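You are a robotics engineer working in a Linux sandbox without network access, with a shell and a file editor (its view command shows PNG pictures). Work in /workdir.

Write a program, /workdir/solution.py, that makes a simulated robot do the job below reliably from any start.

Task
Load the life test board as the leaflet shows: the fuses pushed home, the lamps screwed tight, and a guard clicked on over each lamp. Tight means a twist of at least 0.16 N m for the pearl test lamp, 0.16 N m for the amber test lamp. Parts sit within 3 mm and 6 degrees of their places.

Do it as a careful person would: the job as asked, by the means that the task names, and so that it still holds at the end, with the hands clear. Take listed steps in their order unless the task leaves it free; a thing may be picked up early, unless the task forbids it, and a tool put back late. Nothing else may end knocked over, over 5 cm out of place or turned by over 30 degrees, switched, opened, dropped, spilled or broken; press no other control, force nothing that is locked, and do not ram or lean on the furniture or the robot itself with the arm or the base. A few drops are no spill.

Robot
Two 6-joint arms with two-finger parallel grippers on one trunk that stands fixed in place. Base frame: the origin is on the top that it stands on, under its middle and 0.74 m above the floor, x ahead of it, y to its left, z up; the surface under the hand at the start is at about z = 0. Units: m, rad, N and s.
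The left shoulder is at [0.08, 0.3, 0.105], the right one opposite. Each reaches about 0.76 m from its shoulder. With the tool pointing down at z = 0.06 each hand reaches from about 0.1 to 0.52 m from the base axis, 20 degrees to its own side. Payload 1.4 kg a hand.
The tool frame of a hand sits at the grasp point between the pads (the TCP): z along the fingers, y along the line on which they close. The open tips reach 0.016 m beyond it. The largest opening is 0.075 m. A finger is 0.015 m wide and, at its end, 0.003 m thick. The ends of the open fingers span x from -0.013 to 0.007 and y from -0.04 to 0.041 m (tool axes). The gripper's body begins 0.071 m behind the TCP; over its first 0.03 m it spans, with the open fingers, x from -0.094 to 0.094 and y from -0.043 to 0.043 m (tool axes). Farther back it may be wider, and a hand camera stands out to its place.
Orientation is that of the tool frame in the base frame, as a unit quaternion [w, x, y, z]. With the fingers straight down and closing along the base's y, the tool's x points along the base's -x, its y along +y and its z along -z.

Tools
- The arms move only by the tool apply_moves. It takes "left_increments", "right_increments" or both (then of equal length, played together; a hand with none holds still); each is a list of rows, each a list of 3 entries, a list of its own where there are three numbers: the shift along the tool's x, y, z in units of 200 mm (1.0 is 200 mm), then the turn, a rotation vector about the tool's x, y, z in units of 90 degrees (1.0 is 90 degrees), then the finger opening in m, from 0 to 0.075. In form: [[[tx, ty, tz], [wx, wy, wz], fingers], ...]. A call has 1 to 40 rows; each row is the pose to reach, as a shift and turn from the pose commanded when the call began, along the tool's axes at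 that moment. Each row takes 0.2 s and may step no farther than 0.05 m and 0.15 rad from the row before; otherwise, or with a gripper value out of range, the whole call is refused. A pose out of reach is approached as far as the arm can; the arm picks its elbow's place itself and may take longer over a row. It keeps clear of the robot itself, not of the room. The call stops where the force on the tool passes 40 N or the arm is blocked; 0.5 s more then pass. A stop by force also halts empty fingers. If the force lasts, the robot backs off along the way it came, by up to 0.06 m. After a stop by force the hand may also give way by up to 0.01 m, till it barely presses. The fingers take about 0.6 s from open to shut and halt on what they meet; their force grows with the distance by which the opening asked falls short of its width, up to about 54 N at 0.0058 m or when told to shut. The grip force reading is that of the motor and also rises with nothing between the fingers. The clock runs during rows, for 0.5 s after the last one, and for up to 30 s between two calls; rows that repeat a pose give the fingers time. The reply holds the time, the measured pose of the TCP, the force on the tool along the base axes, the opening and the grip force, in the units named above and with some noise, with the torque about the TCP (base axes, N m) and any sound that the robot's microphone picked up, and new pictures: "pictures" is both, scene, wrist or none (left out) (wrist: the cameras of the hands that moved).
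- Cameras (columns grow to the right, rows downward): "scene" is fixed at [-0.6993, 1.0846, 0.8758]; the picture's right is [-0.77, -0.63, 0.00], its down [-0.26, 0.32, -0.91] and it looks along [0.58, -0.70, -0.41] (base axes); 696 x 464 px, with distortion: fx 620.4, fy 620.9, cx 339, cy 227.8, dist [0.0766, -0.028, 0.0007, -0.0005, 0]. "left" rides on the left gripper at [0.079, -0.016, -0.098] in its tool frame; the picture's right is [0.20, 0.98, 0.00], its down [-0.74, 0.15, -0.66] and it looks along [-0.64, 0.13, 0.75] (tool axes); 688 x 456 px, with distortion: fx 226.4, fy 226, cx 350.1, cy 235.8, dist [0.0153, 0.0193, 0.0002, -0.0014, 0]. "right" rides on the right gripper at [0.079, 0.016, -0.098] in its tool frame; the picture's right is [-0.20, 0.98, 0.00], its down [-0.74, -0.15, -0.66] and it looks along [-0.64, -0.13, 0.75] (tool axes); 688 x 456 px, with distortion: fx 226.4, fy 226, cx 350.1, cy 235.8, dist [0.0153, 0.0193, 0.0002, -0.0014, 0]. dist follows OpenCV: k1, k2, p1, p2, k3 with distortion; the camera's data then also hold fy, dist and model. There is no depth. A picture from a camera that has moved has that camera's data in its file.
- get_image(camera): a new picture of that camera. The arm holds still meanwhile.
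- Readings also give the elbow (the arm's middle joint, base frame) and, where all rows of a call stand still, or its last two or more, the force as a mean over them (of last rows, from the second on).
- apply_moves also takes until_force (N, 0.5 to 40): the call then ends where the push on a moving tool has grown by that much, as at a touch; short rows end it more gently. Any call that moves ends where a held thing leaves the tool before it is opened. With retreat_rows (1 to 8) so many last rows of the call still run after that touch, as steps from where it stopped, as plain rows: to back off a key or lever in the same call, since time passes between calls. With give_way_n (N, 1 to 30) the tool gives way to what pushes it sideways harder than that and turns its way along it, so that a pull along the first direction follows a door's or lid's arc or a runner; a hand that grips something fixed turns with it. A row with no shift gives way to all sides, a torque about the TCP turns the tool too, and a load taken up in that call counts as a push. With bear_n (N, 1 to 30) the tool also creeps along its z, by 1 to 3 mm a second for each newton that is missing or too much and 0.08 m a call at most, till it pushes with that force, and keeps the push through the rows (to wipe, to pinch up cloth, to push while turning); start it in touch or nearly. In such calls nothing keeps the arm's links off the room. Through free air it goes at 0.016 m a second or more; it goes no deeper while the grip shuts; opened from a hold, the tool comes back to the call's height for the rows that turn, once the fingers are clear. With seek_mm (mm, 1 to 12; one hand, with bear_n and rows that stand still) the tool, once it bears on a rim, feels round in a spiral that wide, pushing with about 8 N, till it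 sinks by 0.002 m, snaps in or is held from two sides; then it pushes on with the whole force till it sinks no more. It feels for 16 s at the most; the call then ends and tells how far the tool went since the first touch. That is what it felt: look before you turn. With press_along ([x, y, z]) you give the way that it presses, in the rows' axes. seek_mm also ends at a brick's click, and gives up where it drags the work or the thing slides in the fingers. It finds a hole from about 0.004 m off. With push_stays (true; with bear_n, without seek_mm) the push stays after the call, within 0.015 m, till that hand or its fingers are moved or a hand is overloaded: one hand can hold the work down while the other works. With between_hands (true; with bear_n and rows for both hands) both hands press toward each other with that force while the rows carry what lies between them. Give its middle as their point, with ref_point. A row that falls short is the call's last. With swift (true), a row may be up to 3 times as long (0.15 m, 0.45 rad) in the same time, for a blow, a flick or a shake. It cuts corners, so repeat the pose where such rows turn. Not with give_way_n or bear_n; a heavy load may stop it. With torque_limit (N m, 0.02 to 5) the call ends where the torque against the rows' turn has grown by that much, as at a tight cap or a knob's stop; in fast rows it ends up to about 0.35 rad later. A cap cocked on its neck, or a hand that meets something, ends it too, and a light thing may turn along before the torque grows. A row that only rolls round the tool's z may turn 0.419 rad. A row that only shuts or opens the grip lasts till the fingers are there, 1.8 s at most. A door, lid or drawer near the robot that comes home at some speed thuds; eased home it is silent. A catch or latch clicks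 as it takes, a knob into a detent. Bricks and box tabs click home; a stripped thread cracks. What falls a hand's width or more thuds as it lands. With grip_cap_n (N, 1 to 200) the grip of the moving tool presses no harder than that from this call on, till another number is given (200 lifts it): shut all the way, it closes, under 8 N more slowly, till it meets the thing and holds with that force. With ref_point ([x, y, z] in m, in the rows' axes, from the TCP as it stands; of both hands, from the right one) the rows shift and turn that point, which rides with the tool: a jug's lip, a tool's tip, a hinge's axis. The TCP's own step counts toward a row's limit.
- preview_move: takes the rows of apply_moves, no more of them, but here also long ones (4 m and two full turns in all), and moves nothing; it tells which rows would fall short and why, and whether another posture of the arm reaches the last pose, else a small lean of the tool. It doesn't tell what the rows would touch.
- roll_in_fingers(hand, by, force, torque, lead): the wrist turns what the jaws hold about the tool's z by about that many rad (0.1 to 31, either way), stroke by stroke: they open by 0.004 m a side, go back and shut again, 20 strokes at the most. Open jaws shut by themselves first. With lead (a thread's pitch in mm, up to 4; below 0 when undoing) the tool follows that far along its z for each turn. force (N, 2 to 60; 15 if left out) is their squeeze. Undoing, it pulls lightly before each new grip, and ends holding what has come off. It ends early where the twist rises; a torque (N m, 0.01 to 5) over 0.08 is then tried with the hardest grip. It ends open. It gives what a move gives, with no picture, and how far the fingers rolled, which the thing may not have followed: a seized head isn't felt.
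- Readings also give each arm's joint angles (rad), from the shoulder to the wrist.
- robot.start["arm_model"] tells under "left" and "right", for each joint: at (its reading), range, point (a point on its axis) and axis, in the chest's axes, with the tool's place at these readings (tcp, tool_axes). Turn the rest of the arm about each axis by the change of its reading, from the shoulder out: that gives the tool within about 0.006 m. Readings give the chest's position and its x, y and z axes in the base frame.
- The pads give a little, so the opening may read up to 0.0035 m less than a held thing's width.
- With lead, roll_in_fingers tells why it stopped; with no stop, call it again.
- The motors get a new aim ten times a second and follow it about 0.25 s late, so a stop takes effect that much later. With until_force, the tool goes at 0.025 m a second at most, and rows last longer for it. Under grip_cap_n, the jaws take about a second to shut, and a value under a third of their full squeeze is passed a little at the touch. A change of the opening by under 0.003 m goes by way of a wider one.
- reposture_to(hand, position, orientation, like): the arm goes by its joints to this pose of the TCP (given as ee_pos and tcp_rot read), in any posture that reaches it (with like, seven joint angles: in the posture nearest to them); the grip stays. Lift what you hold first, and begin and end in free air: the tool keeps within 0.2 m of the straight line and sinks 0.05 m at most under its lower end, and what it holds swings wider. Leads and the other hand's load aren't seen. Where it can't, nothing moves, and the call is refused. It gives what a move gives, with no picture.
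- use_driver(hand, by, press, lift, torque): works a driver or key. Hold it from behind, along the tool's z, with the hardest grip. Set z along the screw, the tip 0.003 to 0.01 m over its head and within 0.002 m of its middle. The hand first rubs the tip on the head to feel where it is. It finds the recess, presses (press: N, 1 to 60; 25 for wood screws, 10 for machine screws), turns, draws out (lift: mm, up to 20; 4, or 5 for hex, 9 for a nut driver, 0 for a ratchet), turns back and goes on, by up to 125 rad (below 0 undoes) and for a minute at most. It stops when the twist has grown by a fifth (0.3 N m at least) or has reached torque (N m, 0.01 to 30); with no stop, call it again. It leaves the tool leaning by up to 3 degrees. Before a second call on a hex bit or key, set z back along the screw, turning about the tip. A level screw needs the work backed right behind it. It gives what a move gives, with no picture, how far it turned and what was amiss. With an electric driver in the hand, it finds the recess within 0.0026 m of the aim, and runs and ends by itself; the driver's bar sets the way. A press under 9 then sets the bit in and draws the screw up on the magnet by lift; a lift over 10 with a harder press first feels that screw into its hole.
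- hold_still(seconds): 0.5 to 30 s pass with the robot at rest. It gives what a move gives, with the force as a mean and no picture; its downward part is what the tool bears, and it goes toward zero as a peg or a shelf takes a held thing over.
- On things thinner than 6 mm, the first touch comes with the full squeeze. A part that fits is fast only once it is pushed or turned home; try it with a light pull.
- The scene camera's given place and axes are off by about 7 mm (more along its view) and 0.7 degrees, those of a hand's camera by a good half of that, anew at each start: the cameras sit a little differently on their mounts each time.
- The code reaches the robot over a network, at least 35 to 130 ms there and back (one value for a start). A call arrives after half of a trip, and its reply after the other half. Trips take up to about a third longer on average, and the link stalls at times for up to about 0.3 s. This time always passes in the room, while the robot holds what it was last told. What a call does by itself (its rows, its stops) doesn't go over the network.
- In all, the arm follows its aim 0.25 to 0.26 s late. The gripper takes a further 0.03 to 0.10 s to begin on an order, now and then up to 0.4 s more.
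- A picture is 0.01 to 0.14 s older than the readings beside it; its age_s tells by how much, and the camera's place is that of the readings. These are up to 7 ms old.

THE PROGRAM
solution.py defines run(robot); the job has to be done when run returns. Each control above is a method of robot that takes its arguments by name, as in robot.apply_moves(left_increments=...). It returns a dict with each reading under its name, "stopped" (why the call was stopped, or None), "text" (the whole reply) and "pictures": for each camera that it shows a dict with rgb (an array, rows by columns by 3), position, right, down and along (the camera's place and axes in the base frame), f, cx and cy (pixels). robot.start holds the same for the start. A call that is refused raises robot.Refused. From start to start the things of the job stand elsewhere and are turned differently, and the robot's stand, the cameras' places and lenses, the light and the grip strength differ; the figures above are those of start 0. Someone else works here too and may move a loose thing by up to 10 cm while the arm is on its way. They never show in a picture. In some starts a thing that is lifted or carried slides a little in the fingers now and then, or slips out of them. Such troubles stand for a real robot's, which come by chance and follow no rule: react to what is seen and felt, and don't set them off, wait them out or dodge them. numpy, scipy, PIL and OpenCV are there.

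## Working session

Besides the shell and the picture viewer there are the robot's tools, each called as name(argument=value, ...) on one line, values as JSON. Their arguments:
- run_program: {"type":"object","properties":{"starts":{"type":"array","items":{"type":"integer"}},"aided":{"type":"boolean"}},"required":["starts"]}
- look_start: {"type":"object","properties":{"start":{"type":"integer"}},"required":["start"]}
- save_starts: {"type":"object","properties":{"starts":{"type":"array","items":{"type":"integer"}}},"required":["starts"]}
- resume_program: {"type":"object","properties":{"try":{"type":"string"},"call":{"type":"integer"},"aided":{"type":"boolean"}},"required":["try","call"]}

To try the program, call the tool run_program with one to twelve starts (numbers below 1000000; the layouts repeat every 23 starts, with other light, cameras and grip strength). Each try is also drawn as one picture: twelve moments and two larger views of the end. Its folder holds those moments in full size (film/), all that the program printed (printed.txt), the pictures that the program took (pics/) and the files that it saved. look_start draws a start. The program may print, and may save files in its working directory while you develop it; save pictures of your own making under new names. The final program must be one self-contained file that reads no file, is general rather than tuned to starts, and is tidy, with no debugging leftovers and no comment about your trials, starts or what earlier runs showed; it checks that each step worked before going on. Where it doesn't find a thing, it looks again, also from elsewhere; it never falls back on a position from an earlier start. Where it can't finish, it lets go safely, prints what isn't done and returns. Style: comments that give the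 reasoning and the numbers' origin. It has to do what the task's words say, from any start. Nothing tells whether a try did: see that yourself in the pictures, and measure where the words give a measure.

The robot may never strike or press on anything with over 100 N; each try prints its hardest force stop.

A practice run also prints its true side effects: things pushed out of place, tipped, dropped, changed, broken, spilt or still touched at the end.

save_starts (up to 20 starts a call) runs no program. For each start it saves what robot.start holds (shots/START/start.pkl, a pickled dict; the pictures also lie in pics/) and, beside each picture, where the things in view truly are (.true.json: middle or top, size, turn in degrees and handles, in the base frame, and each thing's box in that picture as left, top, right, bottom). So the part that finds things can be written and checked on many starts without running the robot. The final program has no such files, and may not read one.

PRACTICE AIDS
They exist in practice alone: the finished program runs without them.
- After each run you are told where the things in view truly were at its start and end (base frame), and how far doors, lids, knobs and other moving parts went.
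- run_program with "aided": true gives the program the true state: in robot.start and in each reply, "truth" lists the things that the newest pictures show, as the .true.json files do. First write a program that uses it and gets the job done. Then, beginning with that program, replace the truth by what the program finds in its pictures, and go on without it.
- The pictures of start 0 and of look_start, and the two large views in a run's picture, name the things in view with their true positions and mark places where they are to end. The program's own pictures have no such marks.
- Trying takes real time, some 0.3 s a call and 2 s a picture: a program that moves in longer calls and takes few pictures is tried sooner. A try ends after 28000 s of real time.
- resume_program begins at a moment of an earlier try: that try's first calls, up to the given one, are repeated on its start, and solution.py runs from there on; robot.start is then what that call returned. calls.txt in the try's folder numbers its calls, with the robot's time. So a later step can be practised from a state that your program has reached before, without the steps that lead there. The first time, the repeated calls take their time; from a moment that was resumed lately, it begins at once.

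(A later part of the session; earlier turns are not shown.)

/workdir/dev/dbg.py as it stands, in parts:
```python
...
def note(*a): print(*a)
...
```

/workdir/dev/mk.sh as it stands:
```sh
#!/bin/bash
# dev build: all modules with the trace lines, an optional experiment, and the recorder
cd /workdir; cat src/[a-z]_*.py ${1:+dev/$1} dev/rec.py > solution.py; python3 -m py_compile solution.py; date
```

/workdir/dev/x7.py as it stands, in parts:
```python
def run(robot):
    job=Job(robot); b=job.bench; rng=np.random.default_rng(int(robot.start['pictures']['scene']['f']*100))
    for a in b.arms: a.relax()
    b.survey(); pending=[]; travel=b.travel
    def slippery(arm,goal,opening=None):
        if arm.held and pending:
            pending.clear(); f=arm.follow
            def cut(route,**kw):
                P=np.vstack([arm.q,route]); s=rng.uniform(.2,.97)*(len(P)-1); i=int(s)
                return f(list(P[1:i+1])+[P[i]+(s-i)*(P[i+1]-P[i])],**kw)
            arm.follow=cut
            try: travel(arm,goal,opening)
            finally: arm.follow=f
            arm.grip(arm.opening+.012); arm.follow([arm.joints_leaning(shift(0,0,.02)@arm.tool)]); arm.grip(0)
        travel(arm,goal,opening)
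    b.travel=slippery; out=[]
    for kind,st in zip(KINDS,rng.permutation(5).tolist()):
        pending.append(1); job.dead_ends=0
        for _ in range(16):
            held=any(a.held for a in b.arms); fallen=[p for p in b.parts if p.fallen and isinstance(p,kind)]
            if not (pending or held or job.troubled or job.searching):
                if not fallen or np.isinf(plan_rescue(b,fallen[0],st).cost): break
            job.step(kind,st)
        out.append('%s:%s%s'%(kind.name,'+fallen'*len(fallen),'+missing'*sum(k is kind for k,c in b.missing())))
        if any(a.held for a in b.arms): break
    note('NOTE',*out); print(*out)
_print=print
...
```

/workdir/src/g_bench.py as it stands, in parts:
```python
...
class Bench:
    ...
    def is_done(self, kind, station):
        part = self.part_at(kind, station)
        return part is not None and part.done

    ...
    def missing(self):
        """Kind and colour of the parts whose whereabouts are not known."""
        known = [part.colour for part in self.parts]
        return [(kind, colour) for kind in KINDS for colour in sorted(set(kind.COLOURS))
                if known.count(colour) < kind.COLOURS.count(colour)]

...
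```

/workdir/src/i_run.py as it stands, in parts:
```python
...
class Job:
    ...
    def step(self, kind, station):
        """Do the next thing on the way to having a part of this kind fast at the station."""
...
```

```bash
cd /workdir && python3 - <<'E'
s=open('dev/x7.py').read()
i=s.index("    for kind,st in zip"); j=s.index("    note('NOTE'")
s=s[:i]+'''    kind=Fuse
    for st in rng.permutation(5).tolist()[:3]:
        pending.append(1); job.dead_ends=0
        for _ in range(22):
            if b.is_done(kind,st) or job.dead_ends>1: break
            job.step(kind,st)
        fallen=[p for p in b.parts if p.fallen and isinstance(p,kind)]
        out.append('%d:%s%s%s'%(st+1,'done'*b.is_done(kind,st),'+fallen'*len(fallen),'+missing'*sum(k is kind for k,c in b.missing())))
        if any(a.held for a in b.arms) or b.missing(): break
'''+s[j:]
open('dev/x9.py','w').write(s)
E
dev/mk.sh x9.py
```

```text
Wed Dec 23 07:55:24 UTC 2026
```

run_program(starts=[114,104,106,109,111,113,92,95], aided=true)

```text
start 114: the program ran to its end; ended at 359 s after 187 calls; force stops 0; side effects: none; picture: runs/028_start114/film.png
truly, at the start (base frame, m): red fuse middle [0.195, 0.171, 0.023], turned -95.0 degrees; blue fuse middle [0.188, 0.076, 0.023], turned -95.0 degrees; red fuse middle [0.192, 0.123, 0.023], turned -95.0 degrees; red fuse middle [0.184, 0.028, 0.023], turned -95.0 degrees; blue fuse middle [0.199, 0.219, 0.023], turned -95.0 degrees; pearl test lamp middle [0.274, -0.226, 0.049], turned -72.0 degrees; pearl test lamp middle [0.333, -0.167, 0.049], turned -72.0 degrees; pearl test lamp middle [0.203, -0.25, 0.049], turned -72.0 degrees; amber test lamp middle [0.25, -0.154, 0.049], turned -72.0 degrees; wire guard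 middle [0.116, 0.476, 0.057], turned -108.0 degrees; wire guard middle [0.188, 0.352, 0.057], turned -99.0 degrees; wire guard middle [0.277, 0.54, 0.057], turned -53.0 degrees; wire guard middle [0.297, 0.437, 0.057], turned -111.0 degrees; wire guard middle [0.398, 0.491, 0.057], turned -88.0 degrees; leaflet middle [0.57, 0.201, 0.133], turned -81.0 degrees; lamp holding block middle [0.262, -0.19, 0.012], turned -72.0 degrees
truly, at the end (base frame, m): red fuse middle [0.264, 0.07, 0.042], turned -90.0 degrees; blue fuse middle [0.188, 0.076, 0.023], turned -95.0 degrees; red fuse middle [0.192, 0.124, 0.023], turned -95.0 degrees; red fuse middle [0.184, 0.028, 0.023], turned -95.0 degrees; blue fuse middle [0.199, 0.219, 0.023], turned -95.0 degrees; pearl test lamp middle [0.274, -0.226, 0.049], turned -72.0 degrees; amber test lamp middle [0.179, -0.178, 0.049], turned -72.0 degrees; pearl test lamp middle [0.333, -0.167, 0.049], turned -72.0 degrees; pearl test lamp middle [0.203, -0.25, 0.049], turned -72.0 degrees; amber test lamp middle [0.25, -0.154, 0.049], turned -72.0 degrees; wire guard middle [0.116, 0.476, 0.057], turned -108.0 degrees; wire guard middle [0.188, 0.352, 0.057], turned -99.0 degrees; wire guard middle [0.277, 0.54, 0.057], turned -53.0 degrees; wire guard middle [0.297, 0.437, 0.057], turned -111.0 degrees; wire guard middle [0.398, 0.491, 0.057], turned -88.0 degrees; fuse holding strip middle [0.192, 0.123, 0.009], turned -95.0 degrees
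Traceback (most recent call last):
  File "solution.py", line 2311, in run
    try: _run(_Rec(robot))
         ~~~~^^^^^^^^^^^^^
  File "solution.py", line 2273, in run
    out.append('%d:%s%s%s'%(st+1,'done'*b.is_done(kind,st),'+fallen'*len(fallen),'+missing'*sum(k is kind for k,c in b.missing())))
                                 ~~~~~~^~~~~~~~~~~~~~~~~~~
TypeError: can't multiply sequence by non-int of type 'numpy.bool'

start 104: the program ran to its end; ended at 189 s after 99 calls; force stops 0; side effects: none; picture: runs/028_start104/film.png
truly, at the start (base frame, m): blue fuse middle [0.187, -0.153, 0.023], turned -80.0 degrees; red fuse middle [0.179, -0.106, 0.023], turned -80.0 degrees; red fuse middle [0.196, -0.2, 0.023], turned -80.0 degrees; pearl test lamp middle [0.248, -0.559, 0.049], turned -114.0 degrees; amber test lamp middle [0.211, -0.459, 0.049], turned -114.0 degrees; pearl test lamp middle [0.332, -0.555, 0.049], turned -114.0 degrees; pearl test lamp middle [0.18, -0.529, 0.049], turned -114.0 degrees; amber test lamp middle [0.279, -0.49, 0.049], turned -114.0 degrees; wire guard middle [0.133, 0.086, 0.057], turned -85.0 degrees; wire guard middle [0.22, 0.1, 0.057], turned -87.0 degrees; wire guard middle [0.293, 0.191, 0.057], turned -99.0 degrees; wire guard middle [0.3, 0.089, 0.057], turned -87.0 degrees; wire guard middle [0.381, 0.095, 0.057], turned -81.0 degrees; small parts crate middle [0.62, 0.28, 0.045], turned -91.0 degrees; leaflet middle [0.555, -0.075, 0.133], turned -89.0 degrees; lamp holding block middle [0.264, -0.525, 0.012], turned -114.0 degrees
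truly, at the end (base frame, m): red fuse middle [0.17, -0.059, 0.023], turned -80.0 degrees; blue fuse middle [0.188, -0.153, 0.023], turned -80.0 degrees; red fuse middle [0.264, -0.28, 0.042], turned -90.0 degrees; red fuse middle [0.2, -0.295, 0.007], turned 98.0 degrees; blue fuse middle [0.162, -0.011, 0.023], turned -80.0 degrees; pearl test lamp middle [0.248, -0.559, 0.049], turned -114.0 degrees; amber test lamp middle [0.211, -0.459, 0.049], turned -114.0 degrees; pearl test lamp middle [0.332, -0.555, 0.049], turned -114.0 degrees; pearl test lamp middle [0.18, -0.529, 0.049], turned -114.0 degrees; amber test lamp middle [0.279, -0.49, 0.049], turned -114.0 degrees; wire guard middle [0.133, 0.086, 0.057], turned -85.0 degrees; wire guard middle [0.22, 0.1, 0.057], turned -87.0 degrees; wire guard middle [0.293, 0.191, 0.057], turned -99.0 degrees; wire guard middle [0.3, 0.089, 0.057], turned -87.0 degrees; wire guard middle [0.381, 0.095, 0.057], turned -81.0 degrees; fuse holding strip middle [0.179, -0.106, 0.009], turned -80.0 degrees
Traceback (most recent call last):
  File "solution.py", line 2311, in run
    try: _run(_Rec(robot))
         ~~~~^^^^^^^^^^^^^
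  File "solution.py", line 2273, in run
    out.append('%d:%s%s%s'%(st+1,'done'*b.is_done(kind,st),'+fallen'*len(fallen),'+missing'*sum(k is kind for k,c in b.missing())))
                                 ~~~~~~^~~~~~~~~~~~~~~~~~~
TypeError: can't multiply sequence by non-int of type 'numpy.bool'

start 106: the program ran to its end; ended at 1386 s after 638 calls; force stops 0; side effects: none; picture: runs/028_start106/film.png
truly, at the start (base frame, m): red fuse middle [0.169, 0.072, 0.023], turned -82.0 degrees; blue fuse middle [0.182, -0.024, 0.023], turned -82.0 degrees; red fuse middle [0.175, 0.024, 0.023], turned -82.0 degrees; red fuse middle [0.188, -0.071, 0.023], turned -82.0 degrees; pearl test lamp middle [0.292, -0.262, 0.049], turned -77.0 degrees; amber test lamp middle [0.202, -0.205, 0.049], turned -77.0 degrees; pearl test lamp middle [0.356, -0.208, 0.049], turned -77.0 degrees; pearl test lamp middle [0.219, -0.279, 0.049], turned -77.0 degrees; amber test lamp middle [0.275, -0.188, 0.049], turned -77.0 degrees; wire guard middle [0.157, 0.49, 0.057], turned -67.0 degrees; wire guard middle [0.196, 0.394, 0.057], turned -53.0 degrees; wire guard middle [0.325, 0.504, 0.057], turned -110.0 degrees; wire guard middle [0.304, 0.374, 0.057], turned -84.0 degrees; wire guard middle [0.387, 0.416, 0.057], turned -96.0 degrees; leaflet middle [0.54, 0.212, 0.133], turned -88.0 degrees; lamp holding block middle [0.283, -0.225, 0.012], turned -77.0 degrees
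truly, at the end (base frame, m): red fuse middle [0.169, 0.072, 0.023], turned -83.0 degrees; blue fuse middle [0.264, -0.06, 0.042], turned -90.0 degrees; red fuse middle [0.175, 0.024, 0.023], turned -83.0 degrees; red fuse middle [0.328, -0.228, 0.03], turned -3.0 degrees; blue fuse middle [0.163, 0.119, 0.023], turned -83.0 degrees; pearl test lamp middle [0.292, -0.262, 0.049], turned -77.0 degrees; amber test lamp middle [0.202, -0.205, 0.049], turned -77.0 degrees; pearl test lamp middle [0.356, -0.208, 0.049], turned -78.0 degrees; pearl test lamp middle [0.219, -0.279, 0.049], turned -77.0 degrees; amber test lamp middle [0.275, -0.188, 0.049], turned -77.0 degrees; wire guard middle [0.157, 0.49, 0.057], turned -67.0 degrees; wire guard middle [0.196, 0.394, 0.057], turned -53.0 degrees; wire guard middle [0.325, 0.504, 0.057], turned -110.0 degrees; wire guard middle [0.304, 0.374, 0.057], turned -84.0 degrees; wire guard middle [0.387, 0.416, 0.057], turned -96.0 degrees; fuse holding strip middle [0.175, 0.024, 0.009], turned -83.0 degrees
Traceback (most recent call last):
  File "solution.py", line 2311, in run
    try: _run(_Rec(robot))
         ~~~~^^^^^^^^^^^^^
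  File "solution.py", line 2273, in run
    out.append('%d:%s%s%s'%(st+1,'done'*b.is_done(kind,st),'+fallen'*len(fallen),'+missing'*sum(k is kind for k,c in b.missing())))
                                 ~~~~~~^~~~~~~~~~~~~~~~~~~
TypeError: can't multiply sequence by non-int of type 'numpy.bool'

start 109: the program ran to its end; ended at 578 s after 273 calls; force stops 0; side effects: none; picture: runs/028_start109/film.png
truly, at the start (base frame, m): red fuse middle [0.184, -0.01, 0.023], turned -85.0 degrees; blue fuse middle [0.192, -0.106, 0.023], turned -85.0 degrees; red fuse middle [0.188, -0.058, 0.023], turned -85.0 degrees; red fuse middle [0.195, -0.154, 0.023], turned -85.0 degrees; blue fuse middle [0.18, 0.038, 0.023], turned -85.0 degrees; pearl test lamp middle [0.387, -0.349, 0.049], turned -75.0 degrees; amber test lamp middle [0.295, -0.295, 0.049], turned -75.0 degrees; pearl test lamp middle [0.45, -0.293, 0.049], turned -75.0 degrees; pearl test lamp middle [0.315, -0.368, 0.049], turned -75.0 degrees; amber test lamp middle [0.368, -0.275, 0.049], turned -75.0 degrees; wire guard middle [0.147, 0.389, 0.057], turned -111.0 degrees; wire guard middle [0.129, 0.154, 0.057], turned -84.0 degrees; wire guard middle [0.251, 0.398, 0.057], turned -115.0 degrees; wire guard middle [0.216, 0.257, 0.057], turned -120.0 degrees; wire guard middle [0.355, 0.33, 0.057], turned -91.0 degrees; lamp holding block middle [0.378, -0.312, 0.012], turned -75.0 degrees
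truly, at the end (base frame, m): 
4:+missing

start 111: the program ran to its end; ended at 443 s after 225 calls; force stops 0; side effects: lt fuse3 is still touched; picture: runs/028_start111/film.png
truly, at the start (base frame, m): red fuse middle [0.184, -0.073, 0.023], turned -91.0 degrees; blue fuse middle [0.183, -0.169, 0.023], turned -91.0 degrees; red fuse middle [0.183, -0.121, 0.023], turned -91.0 degrees; red fuse middle [0.182, -0.217, 0.023], turned -91.0 degrees; blue fuse middle [0.185, -0.025, 0.023], turned -91.0 degrees; pearl test lamp middle [0.399, -0.475, 0.049], turned -101.0 degrees; amber test lamp middle [0.34, -0.386, 0.049], turned -101.0 degrees; pearl test lamp middle [0.48, -0.453, 0.049], turned -101.0 degrees; pearl test lamp middle [0.325, -0.46, 0.049], turned -101.0 degrees; amber test lamp middle [0.414, -0.401, 0.049], turned -101.0 degrees; wire guard middle [0.182, 0.27, 0.057], turned -88.0 degrees; wire guard middle [0.083, 0.097, 0.057], turned -61.0 degrees; wire guard middle [0.346, 0.306, 0.057], turned -91.0 degrees; wire guard middle [0.294, 0.193, 0.057], turned -55.0 degrees; lamp holding block middle [0.406, -0.438, 0.012], turned -101.0 degrees; small parts crate middle [0.62, 0.38, 0.045], turned -91.0 degrees
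truly, at the end (base frame, m): red fuse middle [0.184, -0.073, 0.023], turned -91.0 degrees; blue fuse middle [0.183, -0.168, 0.023], turned -89.0 degrees; red fuse middle [0.216, -0.167, 0.015], turned -69.0 degrees; red fuse middle [0.182, -0.216, 0.042], turned -92.0 degrees; blue fuse middle [0.185, -0.025, 0.023], turned -91.0 degrees; pearl test lamp middle [0.399, -0.475, 0.049], turned -101.0 degrees; amber test lamp middle [0.34, -0.386, 0.049], turned -101.0 degrees; pearl test lamp middle [0.48, -0.453, 0.049], turned -101.0 degrees; pearl test lamp middle [0.325, -0.46, 0.049], turned -101.0 degrees; amber test lamp middle [0.414, -0.401, 0.049], turned -101.0 degrees; wire guard middle [0.182, 0.27, 0.057], turned -88.0 degrees; wire guard middle [0.083, 0.097, 0.057], turned -61.0 degrees; wire guard middle [0.346, 0.306, 0.057], turned -91.0 degrees; wire guard middle [0.205, 0.157, 0.057], turned -86.0 degrees; wire guard middle [0.294, 0.193, 0.057], turned -55.0 degrees; fuse holding strip middle [0.184, -0.121, 0.009], turned -91.0 degrees
4:

start 113: the program ran to its end; ended at 544 s after 290 calls; force stops 0; side effects: lt fuse3 is still touched; picture: runs/028_start113/film.png
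truly, at the start (base frame, m): red fuse middle [0.189, 0.24, 0.023], turned -100.0 degrees; blue fuse middle [0.172, 0.146, 0.023], turned -100.0 degrees; red fuse middle [0.181, 0.193, 0.023], turned -100.0 degrees; red fuse middle [0.164, 0.098, 0.023], turned -100.0 degrees; blue fuse middle [0.198, 0.287, 0.023], turned -100.0 degrees; pearl test lamp middle [0.239, -0.216, 0.049], turned -101.0 degrees; amber test lamp middle [0.18, -0.127, 0.049], turned -101.0 degrees; pearl test lamp middle [0.32, -0.193, 0.049], turned -101.0 degrees; pearl test lamp middle [0.166, -0.202, 0.049], turned -101.0 degrees; amber test lamp middle [0.254, -0.141, 0.049], turned -101.0 degrees; wire guard middle [0.099, 0.442, 0.057], turned -63.0 degrees; wire guard middle [0.33, 0.56, 0.057], turned -101.0 degrees; wire guard middle [0.302, 0.437, 0.057], turned -82.0 degrees; wire guard middle [0.396, 0.422, 0.057], turned -74.0 degrees; leaflet middle [0.572, 0.206, 0.133], turned -90.0 degrees; lamp holding block middle [0.247, -0.179, 0.012], turned -101.0 degrees
truly, at the end (base frame, m): red fuse middle [0.189, 0.24, 0.023], turned -100.0 degrees; blue fuse middle [0.172, 0.146, 0.023], turned -100.0 degrees; red fuse middle [0.181, 0.193, 0.023], turned -100.0 degrees; red fuse middle [0.265, 0.072, 0.068], turned 91.0 degrees; blue fuse middle [0.198, 0.287, 0.023], turned -100.0 degrees; pearl test lamp middle [0.239, -0.216, 0.049], turned -101.0 degrees; amber test lamp middle [0.18, -0.127, 0.049], turned -101.0 degrees; pearl test lamp middle [0.32, -0.193, 0.049], turned -101.0 degrees; pearl test lamp middle [0.166, -0.202, 0.049], turned -101.0 degrees; amber test lamp middle [0.254, -0.141, 0.049], turned -101.0 degrees; wire guard middle [0.099, 0.442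, 0.057], turned -63.0 degrees; wire guard middle [0.33, 0.56, 0.057], turned -101.0 degrees; wire guard middle [0.302, 0.437, 0.057], turned -82.0 degrees; wire guard middle [0.396, 0.422, 0.057], turned -74.0 degrees; fuse holding strip middle [0.181, 0.193, 0.009], turned -100.0 degrees; lamp holding block middle [0.247, -0.179, 0.012], turned -101.0 degrees
4:

start 92: the program ran to its end; ended at 191 s after 102 calls; force stops 0; side effects: none; picture: runs/028_start92/film.png
truly, at the start (base frame, m): red fuse middle [0.187, -0.103, 0.023], turned -86.0 degrees; blue fuse middle [0.193, -0.199, 0.023], turned -86.0 degrees; red fuse middle [0.19, -0.151, 0.023], turned -86.0 degrees; red fuse middle [0.197, -0.247, 0.023], turned -86.0 degrees; blue fuse middle [0.184, -0.056, 0.023], turned -86.0 degrees; pearl test lamp middle [0.395, -0.558, 0.049], turned -78.0 degrees; amber test lamp middle [0.306, -0.499, 0.049], turned -78.0 degrees; pearl test lamp middle [0.461, -0.505, 0.049], turned -78.0 degrees; pearl test lamp middle [0.322, -0.573, 0.049], turned -78.0 degrees; amber test lamp middle [0.379, -0.483, 0.049], turned -78.0 degrees; wire guard middle [0.113, 0.084, 0.057], turned -99.0 degrees; wire guard middle [0.208, 0.101, 0.057], turned -67.0 degrees; wire guard middle [0.21, 0.205, 0.057], turned -88.0 degrees; wire guard middle [0.414, 0.091, 0.057], turned -108.0 degrees; small parts crate middle [0.62, 0.28, 0.045], turned -91.0 degrees; lamp holding block middle [0.387, -0.521, 0.012], turned -78.0 degrees
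truly, at the end (base frame, m): red fuse middle [0.239, -0.324, 0.029], turned -89.0 degrees; blue fuse middle [0.193, -0.199, 0.023], turned -86.0 degrees; red fuse middle [0.264, -0.28, 0.042], turned -90.0 degrees; red fuse middle [0.197, -0.247, 0.023], turned -86.0 degrees; blue fuse middle [0.184, -0.055, 0.023], turned -86.0 degrees; pearl test lamp middle [0.395, -0.558, 0.049], turned -78.0 degrees; amber test lamp middle [0.306, -0.499, 0.049], turned -78.0 degrees; pearl test lamp middle [0.461, -0.505, 0.049], turned -78.0 degrees; pearl test lamp middle [0.322, -0.573, 0.049], turned -78.0 degrees; amber test lamp middle [0.379, -0.483, 0.049], turned -78.0 degrees; wire guard middle [0.113, 0.084, 0.057], turned -99.0 degrees; wire guard middle [0.208, 0.101, 0.057], turned -67.0 degrees; wire guard middle [0.21, 0.205, 0.057], turned -88.0 degrees; wire guard middle [0.298, 0.085, 0.057], turned -107.0 degrees; wire guard middle [0.414, 0.091, 0.057], turned -108.0 degrees; fuse holding strip middle [0.19, -0.151, 0.009], turned -86.0 degrees
Traceback (most recent call last):
  File "solution.py", line 2311, in run
    try: _run(_Rec(robot))
         ~~~~^^^^^^^^^^^^^
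  File "solution.py", line 2273, in run
    out.append('%d:%s%s%s'%(st+1,'done'*b.is_done(kind,st),'+fallen'*len(fallen),'+missing'*sum(k is kind for k,c in b.missing())))
                                 ~~~~~~^~~~~~~~~~~~~~~~~~~
TypeError: can't multiply sequence by non-int of type 'numpy.bool'

start 95: the program ran to its end; ended at 722 s after 444 calls; force stops 0; side effects: none; picture: runs/028_start95/film.png
truly, at the start (base frame, m): red fuse middle [0.15, -0.074, 0.023], turned -74.0 degrees; blue fuse middle [0.176, -0.166, 0.023], turned -74.0 degrees; red fuse middle [0.163, -0.12, 0.023], turned -74.0 degrees; red fuse middle [0.189, -0.213, 0.023], turned -74.0 degrees; blue fuse middle [0.137, -0.028, 0.023], turned -74.0 degrees; pearl test lamp middle [0.395, -0.582, 0.049], turned -56.0 degrees; amber test lamp middle [0.29, -0.562, 0.049], turned -56.0 degrees; pearl test lamp middle [0.435, -0.508, 0.049], turned -56.0 degrees; pearl test lamp middle [0.333, -0.624, 0.049], turned -56.0 degrees; amber test lamp middle [0.352, -0.519, 0.049], turned -56.0 degrees; wire guard middle [0.115, 0.094, 0.057], turned -82.0 degrees; wire guard middle [0.225, 0.055, 0.057], turned -89.0 degrees; wire guard middle [0.227, 0.202, 0.057], turned -65.0 degrees; wire guard middle [0.428, 0.018, 0.057], turned -94.0 degrees; wire guard middle [0.417, 0.108, 0.057], turned -81.0 degrees; small parts crate middle [0.62, 0.28, 0.045], turned -91.0 degrees
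truly, at the end (base frame, m): red fuse middle [0.15, -0.074, 0.023], turned -74.0 degrees; blue fuse middle [0.176, -0.166, 0.023], turned -74.0 degrees; red fuse middle [0.161, -0.295, 0.015], turned -21.0 degrees; red fuse middle [0.189, -0.213, 0.023], turned -74.0 degrees; blue fuse middle [0.137, -0.028, 0.023], turned -74.0 degrees; pearl test lamp middle [0.395, -0.582, 0.049], turned -56.0 degrees; amber test lamp middle [0.29, -0.562, 0.049], turned -56.0 degrees; pearl test lamp middle [0.435, -0.508, 0.049], turned -56.0 degrees; pearl test lamp middle [0.333, -0.624, 0.049], turned -56.0 degrees; amber test lamp middle [0.352, -0.519, 0.049], turned -56.0 degrees; wire guard middle [0.115, 0.094, 0.057], turned -82.0 degrees; wire guard middle [0.225, 0.055, 0.057], turned -89.0 degrees; wire guard middle [0.227, 0.202, 0.057], turned -65.0 degrees; wire guard middle [0.428, 0.018, 0.057], turned -94.0 degrees; wire guard middle [0.417, 0.108, 0.057], turned -81.0 degrees; fuse holding strip middle [0.163, -0.12, 0.009], turned -74.0 degrees
4:+fallen 5:+fallen 1:+fallen
```

```bash
cd /workdir && for s in 114 104 92 106 109 111 113 95; do echo "== $s"; grep -h "MISHAP\|DROP\|BARRED\|PLAN\|EXAMINED\|DIVERT\|strays" runs/028_start$s/trace.txt | cut -c1-170 | head -22; done
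```

```text
== 114
[26 44s] PLAN 4 left red fuse [198.1 163. ] yaw -90 tilt 0 to 3 [260.8  57.9]  cost 12.3
[47 92s] DROP red fuse [262.2  63.8  83.5]
[47 92s] MISHAP the red fuse slipped out of the fingers
[79 163s]    EXAMINED red fuse 0.44 (array([126.9, 163.4,  14.7]), 'TRUE [0.144, 0.156, 0.007] err [-2.1 11.3 11.1] tilt 90/78.9 yaw 0/45.0')
[79 163s]    strays red [0.92]
[85 183s]    EXAMINED red fuse 0.91 (array([127.7, 152. ,   7.7]), 'TRUE [0.144, 0.156, 0.007] err [-0.2  0.1  0.8] tilt 90/89.6 yaw 0/-0.5')
[85 183s] PLAN 4 right red fuse [127.7 152. ] yaw 180 tilt -70 to None [ 319.1 -390.9] lying cost 33.5
[95 213s] MISHAP the red fuse does not show between the fingers
[96 215s] PLAN 4 left red fuse [116.7 159. ] yaw 0 tilt 90 to None [ 27. 580.] lying cost 31.4
[123 266s] PLAN 4 left red fuse [ 29.6 575.8] yaw 0 tilt 52 to 2 [265.4 137.8]  cost 9.6
[162 326s] PLAN 4 left red fuse [266.  137.1] yaw 0 tilt 0 to 3 [260.8  57.9]  cost 5.0
== 104
[26 44s] PLAN 4 right red fuse [ 204.4 -194.2] yaw 0 tilt 0 to 3 [ 274.3 -273.4]  cost 12.1
[44 80s] DROP red fuse [ 270.4 -273.8   83.4]
[44 80s] MISHAP the red fuse slipped out of the fingers
[76 147s]    EXAMINED red fuse 0.95 (array([ 192.4, -292.6,    7.5]), 'TRUE [0.2, -0.295, 0.007] err [-0.4 -0.4  0.6] tilt 90/89.7 yaw 188/8.2')
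[76 147s] PLAN 4 right red fuse [ 192.4 -292.6] yaw 0 tilt 90 to None [  27. -590.] lying cost 54.8
[77 147s]    BARRED [ 0.1 -0.1  2.2  1.2  0.1 -0.1]
[77 147s] PLAN 4 right red fuse [ 186.5 -100.2] yaw 90 tilt 0 to 3 [ 274.3 -273.4]  cost 8.8
== 92
[26 42s] PLAN 4 right red fuse [ 183.7 -106.4] yaw 0 tilt 0 to 3 [ 259.2 -283.7]  cost 14.3
[45 80s] DROP red fuse [ 254.8 -280.5   82.3]
[45 80s] MISHAP the red fuse slipped out of the fingers
[71 121s]    strays red [0.84]
[77 147s]    EXAMINED red fuse 0.84 (array([ 215.6, -327.4,   29.6]), 'TRUE [0.239, -0.324, 0.029] err [-0.3  0.5  1.4] tilt 90/87.6 yaw 1/1.5')
[77 147s] PLAN 4 right red fuse [ 192.  -250.1] yaw -90 tilt 0 to 3 [ 259.2 -283.7]  cost 9.1
[78 147s]    BARRED [ 0.1 -0.5  2.3  1.3 -0.   1.6]
[78 147s] PLAN 4 right red fuse [ 186.3 -154.1] yaw 0 tilt -10 to 3 [ 259.2 -283.7]  cost 9.1
== 106
[26 44s] PLAN 4 right red fuse [202.2 -64. ] yaw 90 tilt 0 to 3 [269.2  33.7]  cost 13.7
[46 82s] DROP red fuse [270.1  30.   87.3]
[46 82s] MISHAP the red fuse slipped out of the fingers
[78 146s]    EXAMINED red fuse 0.73 (array([206. , -18.8,   8.9]), 'TRUE [0.216, -0.027, 0.009] err [-2.3  0.1  4.6] tilt 73/74.8 yaw 0/-8.0')
[78 146s] PLAN 4 right red fuse [206.  -18.8] yaw 180 tilt -70 to None [ 330. -497.] lying cost 37.6
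[81 157s] MISHAP the red fuse is not where it was
[111 220s]    EXAMINED red fuse 0.73 (array([206.2, -18.7,   8.3]), 'TRUE [0.216, -0.027, 0.009] err [-2.2  0.2  4.5] tilt 73/73.5 yaw 0/-8.6')
[111 220s] PLAN 4 right red fuse [206.2 -18.7] yaw 180 tilt -70 to None [ 330. -497.] lying cost 38.5
[114 231s] MISHAP the red fuse is not where it was
[144 293s]    EXAMINED red fuse 0.74 (array([206.1, -18.8,   8.5]), 'TRUE [0.216, -0.027, 0.009] err [-2.2  0.2  4.3] tilt 73/74.4 yaw 0/-8.0')
[144 293s] PLAN 4 right red fuse [206.1 -18.8] yaw 180 tilt -70 to None [ 349.1 -450.9] lying cost 39.9
[147 303s] MISHAP the red fuse is not where it was
[177 364s]    EXAMINED red fuse 0.73 (array([206.2, -18.7,   8.4]), 'TRUE [0.216, -0.027, 0.009] err [-2.1  0.2  4.2] tilt 73/74.5 yaw 0/-7.9')
[177 364s] PLAN 4 right red fuse [206.2 -18.7] yaw 180 tilt -70 to None [ 409.1 -390.9] lying cost 41.3
[180 375s] MISHAP the red fuse is not where it was
[210 438s]    EXAMINED red fuse 0.73 (array([206. , -18.6,   8.6]), 'TRUE [0.216, -0.027, 0.009] err [-2.2  0.3  4.4] tilt 73/74.7 yaw 0/-8.0')
[210 438s] PLAN 4 right red fuse [206.  -18.6] yaw 0 tilt 90 to None [ 349.1 -450.9] lying cost 42.7
[213 452s] MISHAP the red fuse is not where it was
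[243 514s]    EXAMINED red fuse 0.53 (array([220.5, -14.9,  -1.7]), 'TRUE [0.216, -0.027, 0.009] err [ 0.  -1.   6.2] tilt 73/20.2 yaw 0/0.7')
[243 514s] PLAN 4 right red fuse [220.5 -14.9] yaw 0 tilt 24 to 4 [276.3 -45.9]  cost 4.1
[246 524s] MISHAP the red fuse is not where it was
[276 583s]    EXAMINED red fuse 0.71 (array([205.8, -18.8,   9.2]), 'TRUE [0.216, -0.027, 0.009] err [-2.4  0.1  4.7] tilt 73/75.4 yaw 0/-7.8')
== 109
[26 43s] PLAN 4 right red fuse [ 203.4 -152.5] yaw 90 tilt 0 to 3 [269.3 -75.8]  cost 11.6
[46 80s] DROP red fuse [269.7 -78.   84.9]
[46 80s] MISHAP the red fuse slipped out of the fingers
[78 146s]    EXAMINED red fuse 0.64 (array([ 238.1, -107.7,   -3.6]), 'TRUE [0.226, -0.125, 0.018] err [ 2.7  3.6 -7.6] tilt 180/38.7 yaw 185/14.9')
[78 146s] PLAN 4 left red fuse [ 238.1 -107.7] yaw -90 tilt 44 to 2 [265.8   4.1]  cost 24.8
[86 173s] MISHAP the red fuse does not show between the fingers
[87 175s] PLAN 4 right red fuse [ 239.1 -107.6] yaw 90 tilt -44 to 3 [269.3 -75.8]  cost 27.1
[99 202s] MISHAP the red fuse is not between the fingers
[131 264s]    EXAMINED red fuse 0.61 (array([ 238.9, -126.5,    4.3]), '')
[131 264s] PLAN 4 right red fuse [ 238.9 -126.5] yaw 180 tilt 0 to 4 [ 272.8 -155.7]  cost 2.4
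[134 273s] MISHAP the red fuse is not where it was
[164 332s]    EXAMINED red fuse 0.59 (array([ 235. , -123.9,   37.3]), '')
[164 332s] PLAN 4 left red fuse [ 235.  -123.9] yaw 0 tilt -135 to None [229.1 530.9] lying cost 78.1
[169 354s] MISHAP the red fuse is not where it was
[198 412s]    EXAMINED red fuse 0.49 (array([ 238.5, -147.5,   18.8]), '')
[198 412s] PLAN 4 right red fuse [ 238.5 -147.5] yaw -90 tilt 52 to None [ 203.6 -153.3]  cost 12.1
[201 418s] MISHAP the red fuse is not where it was
[231 480s]    EXAMINED red fuse 0.61 (array([ 238.5, -119.3,    4.7]), '')
[231 480s] PLAN 4 right red fuse [ 238.5 -119.3] yaw 180 tilt 12 to 4 [ 272.8 -155.7]  cost 2.7
[234 489s] MISHAP the red fuse is not where it was
[264 548s]    EXAMINED red fuse 0.45 (array([ 226.3, -131.5,   51.1]), '')
[264 548s]    strays red [0.56]
== 111
[26 45s] PLAN 4 right red fuse [ 196.  -110.2] yaw 90 tilt 0 to 3 [ 278.5 -167. ]  cost 12.8
[45 83s] DROP red fuse [ 278.8 -170.    85.5]
[45 83s] MISHAP the red fuse slipped out of the fingers
[71 128s] PLAN 4 right red fuse [ 221.  -137.1] yaw 0 tilt 0 to 3 [ 278.5 -167. ]  cost 12.8
[74 142s] MISHAP the red fuse is not where it was
[98 186s] PLAN 4 right red fuse [ 221.2 -137.4] yaw 0 tilt -10 to 3 [ 278.5 -167. ]  cost 13.3
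[101 200s] MISHAP the red fuse is not where it was
[125 243s] PLAN 4 right red fuse [ 221.1 -137.6] yaw 0 tilt 0 to 3 [ 278.5 -167. ]  cost 15.1
[128 255s] MISHAP the red fuse is not where it was
[152 299s] PLAN 4 right red fuse [ 221.1 -137.4] yaw 0 tilt 10 to 3 [ 278.5 -167. ]  cost 15.2
[155 310s] MISHAP the red fuse is not where it was
[179 354s] PLAN 4 right red fuse [ 221.3 -137.6] yaw 0 tilt -10 to 3 [ 278.5 -167. ]  cost 15.2
[182 366s] MISHAP the red fuse is not where it was
[206 410s] PLAN 4 right red fuse [ 221.2 -137.1] yaw 0 tilt -20 to 3 [ 278.5 -167. ]  cost 16.0
[213 427s] MISHAP the red fuse does not show between the fingers
[214 430s] PLAN 4 right red fuse [ 196.7 -206.1] yaw 0 tilt -10 to 3 [ 278.5 -167. ]  cost 15.5
== 113
[26 45s] PLAN 4 left red fuse [164.  100.7] yaw -90 tilt 0 to 3 [264.1  71.5]  cost 11.8
[41 83s] MISHAP the left arm was stopped in row 8 (left hand): the held thing left the tool; the commanded pose is now the measured one
[42 84s] DROP red fuse [244.1  80.4 104.1]
[42 84s] MISHAP the red fuse slipped out of the fingers
[74 154s]    EXAMINED red fuse 0.45 (array([206. , 109.5,  22.5]), 'TRUE [0.203, 0.087, 0.018] err [-1.   3.1  5.9] tilt 180/85.6 yaw -12/56.9')
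[74 154s]    strays red [0.37]
[80 175s]    EXAMINED red fuse 0.5 (array([204.9,  72.4,  -1.7]), 'TRUE [0.203, 0.087, 0.018] err [ 1.6 -3.9 -6.8] tilt 180/44.2 yaw -12/157.1')
[80 175s] PLAN 4 left red fuse [204.9  72.4] yaw 90 tilt -36 to 0 [265.5 311.5]  cost 3.7
[86 187s] MISHAP the red fuse does not show between the fingers
[87 189s] PLAN 4 left red fuse [202.8  68.1] yaw -90 tilt 24 to None [163.3 100.9]  cost 4.3
[101 210s]    BARRED [-1.  -0.3  2.2  1.   0.3  0.7]
[101 210s] MISHAP the red fuse lies too awkwardly in the hand
[102 211s] MISHAP the red fuse lies too awkwardly in the hand
[103 212s] MISHAP the red fuse lies too awkwardly in the hand
[104 213s] DIVERT 2 [264.5 151.5  24. ]
[120 238s] MISHAP the left hand does not get to its place
[121 239s] DIVERT None [163.3 100.9   5.7]
[133 254s] PLAN 4 left red fuse [162.4 104.7] yaw -90 tilt -10 to 3 [264.1  71.5]  cost 5.7
[220 410s] MISHAP the red fuse did not go in
[288 542s] MISHAP the red fuse did not go in
== 95
[26 43s] PLAN 4 right red fuse [ 182.9 -117.9] yaw 0 tilt 0 to 3 [ 295.4 -270.1]  cost 12.9
[45 79s] DROP red fuse [ 287.2 -272.3   88.2]
[45 79s] MISHAP the red fuse slipped out of the fingers
[77 142s]    EXAMINED red fuse 0.14 (array([ 162. , -288. ,   15.6]), 'TRUE [0.161, -0.295, 0.015] err [-13.3   6.4   0.9] tilt 90/89.0 yaw 69/-2.1')
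[77 142s]    strays red [0.82, 0.82]
[83 166s]    EXAMINED red fuse 0.86 (array([ 211.1, -288.1,   15.3]), 'TRUE [0.161, -0.295, 0.015] err [-0.  -0.1  0.4] tilt 90/89.6 yaw 69/-21.1')
[83 166s] PLAN 4 right red fuse [ 211.1 -288.1] yaw 90 tilt -126 to None [ 117. -590.] lying cost 68.0
[93 187s] MISHAP the right hand does not get to its place
[94 189s] PLAN 4 right red fuse [ 210.  -288.3] yaw 90 tilt -126 to None [ 117. -590.] lying cost 64.2
[105 206s] MISHAP the right hand does not get to its place
[106 208s] PLAN 4 right red fuse [ 210.7 -288.7] yaw 90 tilt -126 to None [ 117. -590.] lying cost 65.8
[117 224s] MISHAP the right hand does not get to its place
[118 226s] PLAN 4 right red fuse [ 210.4 -287.9] yaw 90 tilt -126 to None [ 117. -590.] lying cost 66.9
[129 243s] MISHAP the right hand does not get to its place
[130 245s] PLAN 4 right red fuse [ 208.7 -288.5] yaw 90 tilt -126 to None [ 117. -590.] lying cost 68.6
[140 260s] MISHAP the right hand does not get to its place
[141 262s] PLAN 4 right red fuse [ 209.2 -288.8] yaw 90 tilt -126 to None [ 117. -590.] lying cost 69.7
[152 279s] MISHAP the right hand does not get to its place
[153 281s] PLAN 4 right red fuse [ 211.2 -287.8] yaw 90 tilt -126 to None [ 117. -590.] lying cost 71.1
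[164 297s] MISHAP the right hand does not get to its place
[165 299s] PLAN 4 right red fuse [ 210.8 -287.6] yaw 90 tilt -126 to None [ 117. -590.] lying cost 72.7
[175 314s] MISHAP the right hand does not get to its place
```

```bash
cd /workdir && grep -l "EXAMINED.*fuse" runs/*/trace.txt | xargs grep -c "EXAMINED.*fuse"; cat dev/show.py; grep -n "def truth" -A22 dev/rec.py; sed -n '/^\[7[0-9] /p;/^\[8[01] /p' runs/028_start106/trace.txt | cut -c1-170 | tail -14; python3 dev/show.py 1 3 028_start109:74,76,78 028_start106:76,78,81
```

```text
runs/020_start23/trace.txt:2
runs/021_start25/trace.txt:1
runs/021_start26/trace.txt:1
runs/021_start30/trace.txt:1
runs/021_start31/trace.txt:1
runs/021_start32/trace.txt:1
runs/021_start33/trace.txt:3
runs/023_start25/trace.txt:1
runs/023_start26/trace.txt:1
runs/023_start30/trace.txt:2
runs/023_start31/trace.txt:3
runs/023_start35/trace.txt:2
runs/023_start36/trace.txt:2
runs/023_start37/trace.txt:2
runs/023_start38/trace.txt:1
runs/024_start25/trace.txt:1
runs/024_start26/trace.txt:1
runs/024_start30/trace.txt:1
runs/024_start31/trace.txt:1
runs/024_start35/trace.txt:1
runs/024_start36/trace.txt:1
runs/024_start37/trace.txt:1
runs/024_start6/trace.txt:1
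runs/025_start30/trace.txt:1
runs/026_start92/trace.txt:2
runs/027_start114/trace.txt:1
runs/028_start104/trace.txt:1
runs/028_start106/trace.txt:14
runs/028_start109/trace.txt:7
runs/028_start113/trace.txt:2
runs/028_start114/trace.txt:2
runs/028_start92/trace.txt:1
runs/028_start95/trace.txt:2
# show.py run n[,n...] [crop scale]: pictures of a run, whole or cropped round the fingertips
exec(open('/workdir/dev/dbg.py').read())
ims=[]; args=sys.argv[1:]; S=float(args.pop(0)); cols=int(args.pop(0))
for a in args:
    run,ns=a.split(':'); L,N=load(run)
    for n in ns.split(','):
        n=int(n)
        while not L[n][2].get('pictures'): n-=1
        p=pic(L,n); im=big(p,S)
        if S>1: cy,cx=int(215*S),int(345*S); im=np.ascontiguousarray(im[max(cy-190,0):cy+190,cx-220:cx+220])
        cv2.putText(im,'%s:%d'%(run[-2:],n),(3,14),0,.5,(255,255,0)); ims.append(im)
save('m.png',grid(ims,cols))
11:def truth(bench,part,T):
12-    tr=[t for t in _LOG[-1][2].get('truth') or [] if t['name'].endswith(part.name)]
13-    if not tr: return ''
14-    W=shift(.3,round(bench.board[1,3]*20)/20,0)@inv(bench.board)@T
15-    c=apply(W,[0,0,{'fuse':.018,'lamp':.044,'guard':.057}[part.name]])
16-    t=min(tr,key=lambda t:norm(c-t['centre']))
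17-    return 'TRUE %s err %s tilt %d/%.1f yaw %d/%.1f'%(t['centre'],((c-t['centre'])*1e3).round(1),t['tilt'],tilt_of(W)/DEG,t['yaw']+90,yaw_of(W)/DEG)
18-class _Rec:
19-    def __init__(s,r): s._r=r; s.start=r.start; s.Refused=r.Refused; _LOG.append(('start',{},_small(r.start)))
20-    def __getattr__(s,n):
21-        def f(**kw):
22-            r=getattr(s._r,n)(**kw); _LOG.append((n,kw,_small(r))); _T[0]=r.get('time_s',_T[0])
23-            ex={k:v for k,v in r.items() if not k.startswith(('left_','right_','chest','left joints allow','right joints allow')) and k not in('text','time_s','pictures','truth','taken') and v is not None}
24-            if ex: note('   <%s>'%n,ex)
25-            return r
26-        return f
27-def _small(r):
28-    r=dict(r)
29-    if r.get('pictures'): r['pictures']={c:{**p,'rgb':cv2.imencode('.png',np.asarray(p['rgb'],np.uint8))[1]} for c,p in r['pictures'].items()}
30-    return r
31-_run=run
32-def run(robot):
33-    try: _run(_Rec(robot))
[72 126s]    board right (309, 0.94) [ 0.1 -0.1  0. ] [ 0.1 -0.   0.1]
[72 126s]    board right (0, 0.0) [0. 0. 0.] [0. 0. 0.]
[72 126s]    board right (12, 1.0) [0. 0. 0.] [0. 0. 0.]
[72 126s]    board right (0, 0.0) [0. 0. 0.] [0. 0. 0.]
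[72 126s]    NEW red fuse [222.6 -25.5] 0.15
[74 139s]    board right (299, 0.96) [-2.6  0.8  0.2] [-0.2  0.1  0.6]
[76 143s]    board right (404, 0.95) [-0.   0.5  0.3] [ 0.  -0.1 -0. ]
[78 146s]    board right (484, 0.97) [-0.8 -0.  -1. ] [-0.1  0.  -0. ]
[78 146s]    EXAMINED red fuse 0.73 (array([206. , -18.8,   8.9]), 'TRUE [0.216, -0.027, 0.009] err [-2.3  0.1  4.6] tilt 73/74.8 yaw 0/-8.0')
[78 146s] PLAN 4 right red fuse [206.  -18.8] yaw 180 tilt -70 to None [ 330. -497.] lying cost 37.6
[79 146s]    <preview_move> {'every row is in reach': ''}
[81 157s]    board right (221, 0.95) [ 1.   1.4 -0.5] [ 0.3  0.2 -0.1]
[81 157s]    locate red fuse 11 0.32 [-2.5 -0.9 -0.6] [-0.8  0.2  4.9] TRUE [0.216, -0.027, 0.009] err [-4.9 -1.3  4.1] tilt 73/75.1 yaw 0/-3.0
[81 157s] MISHAP the red fuse is not where it was
```

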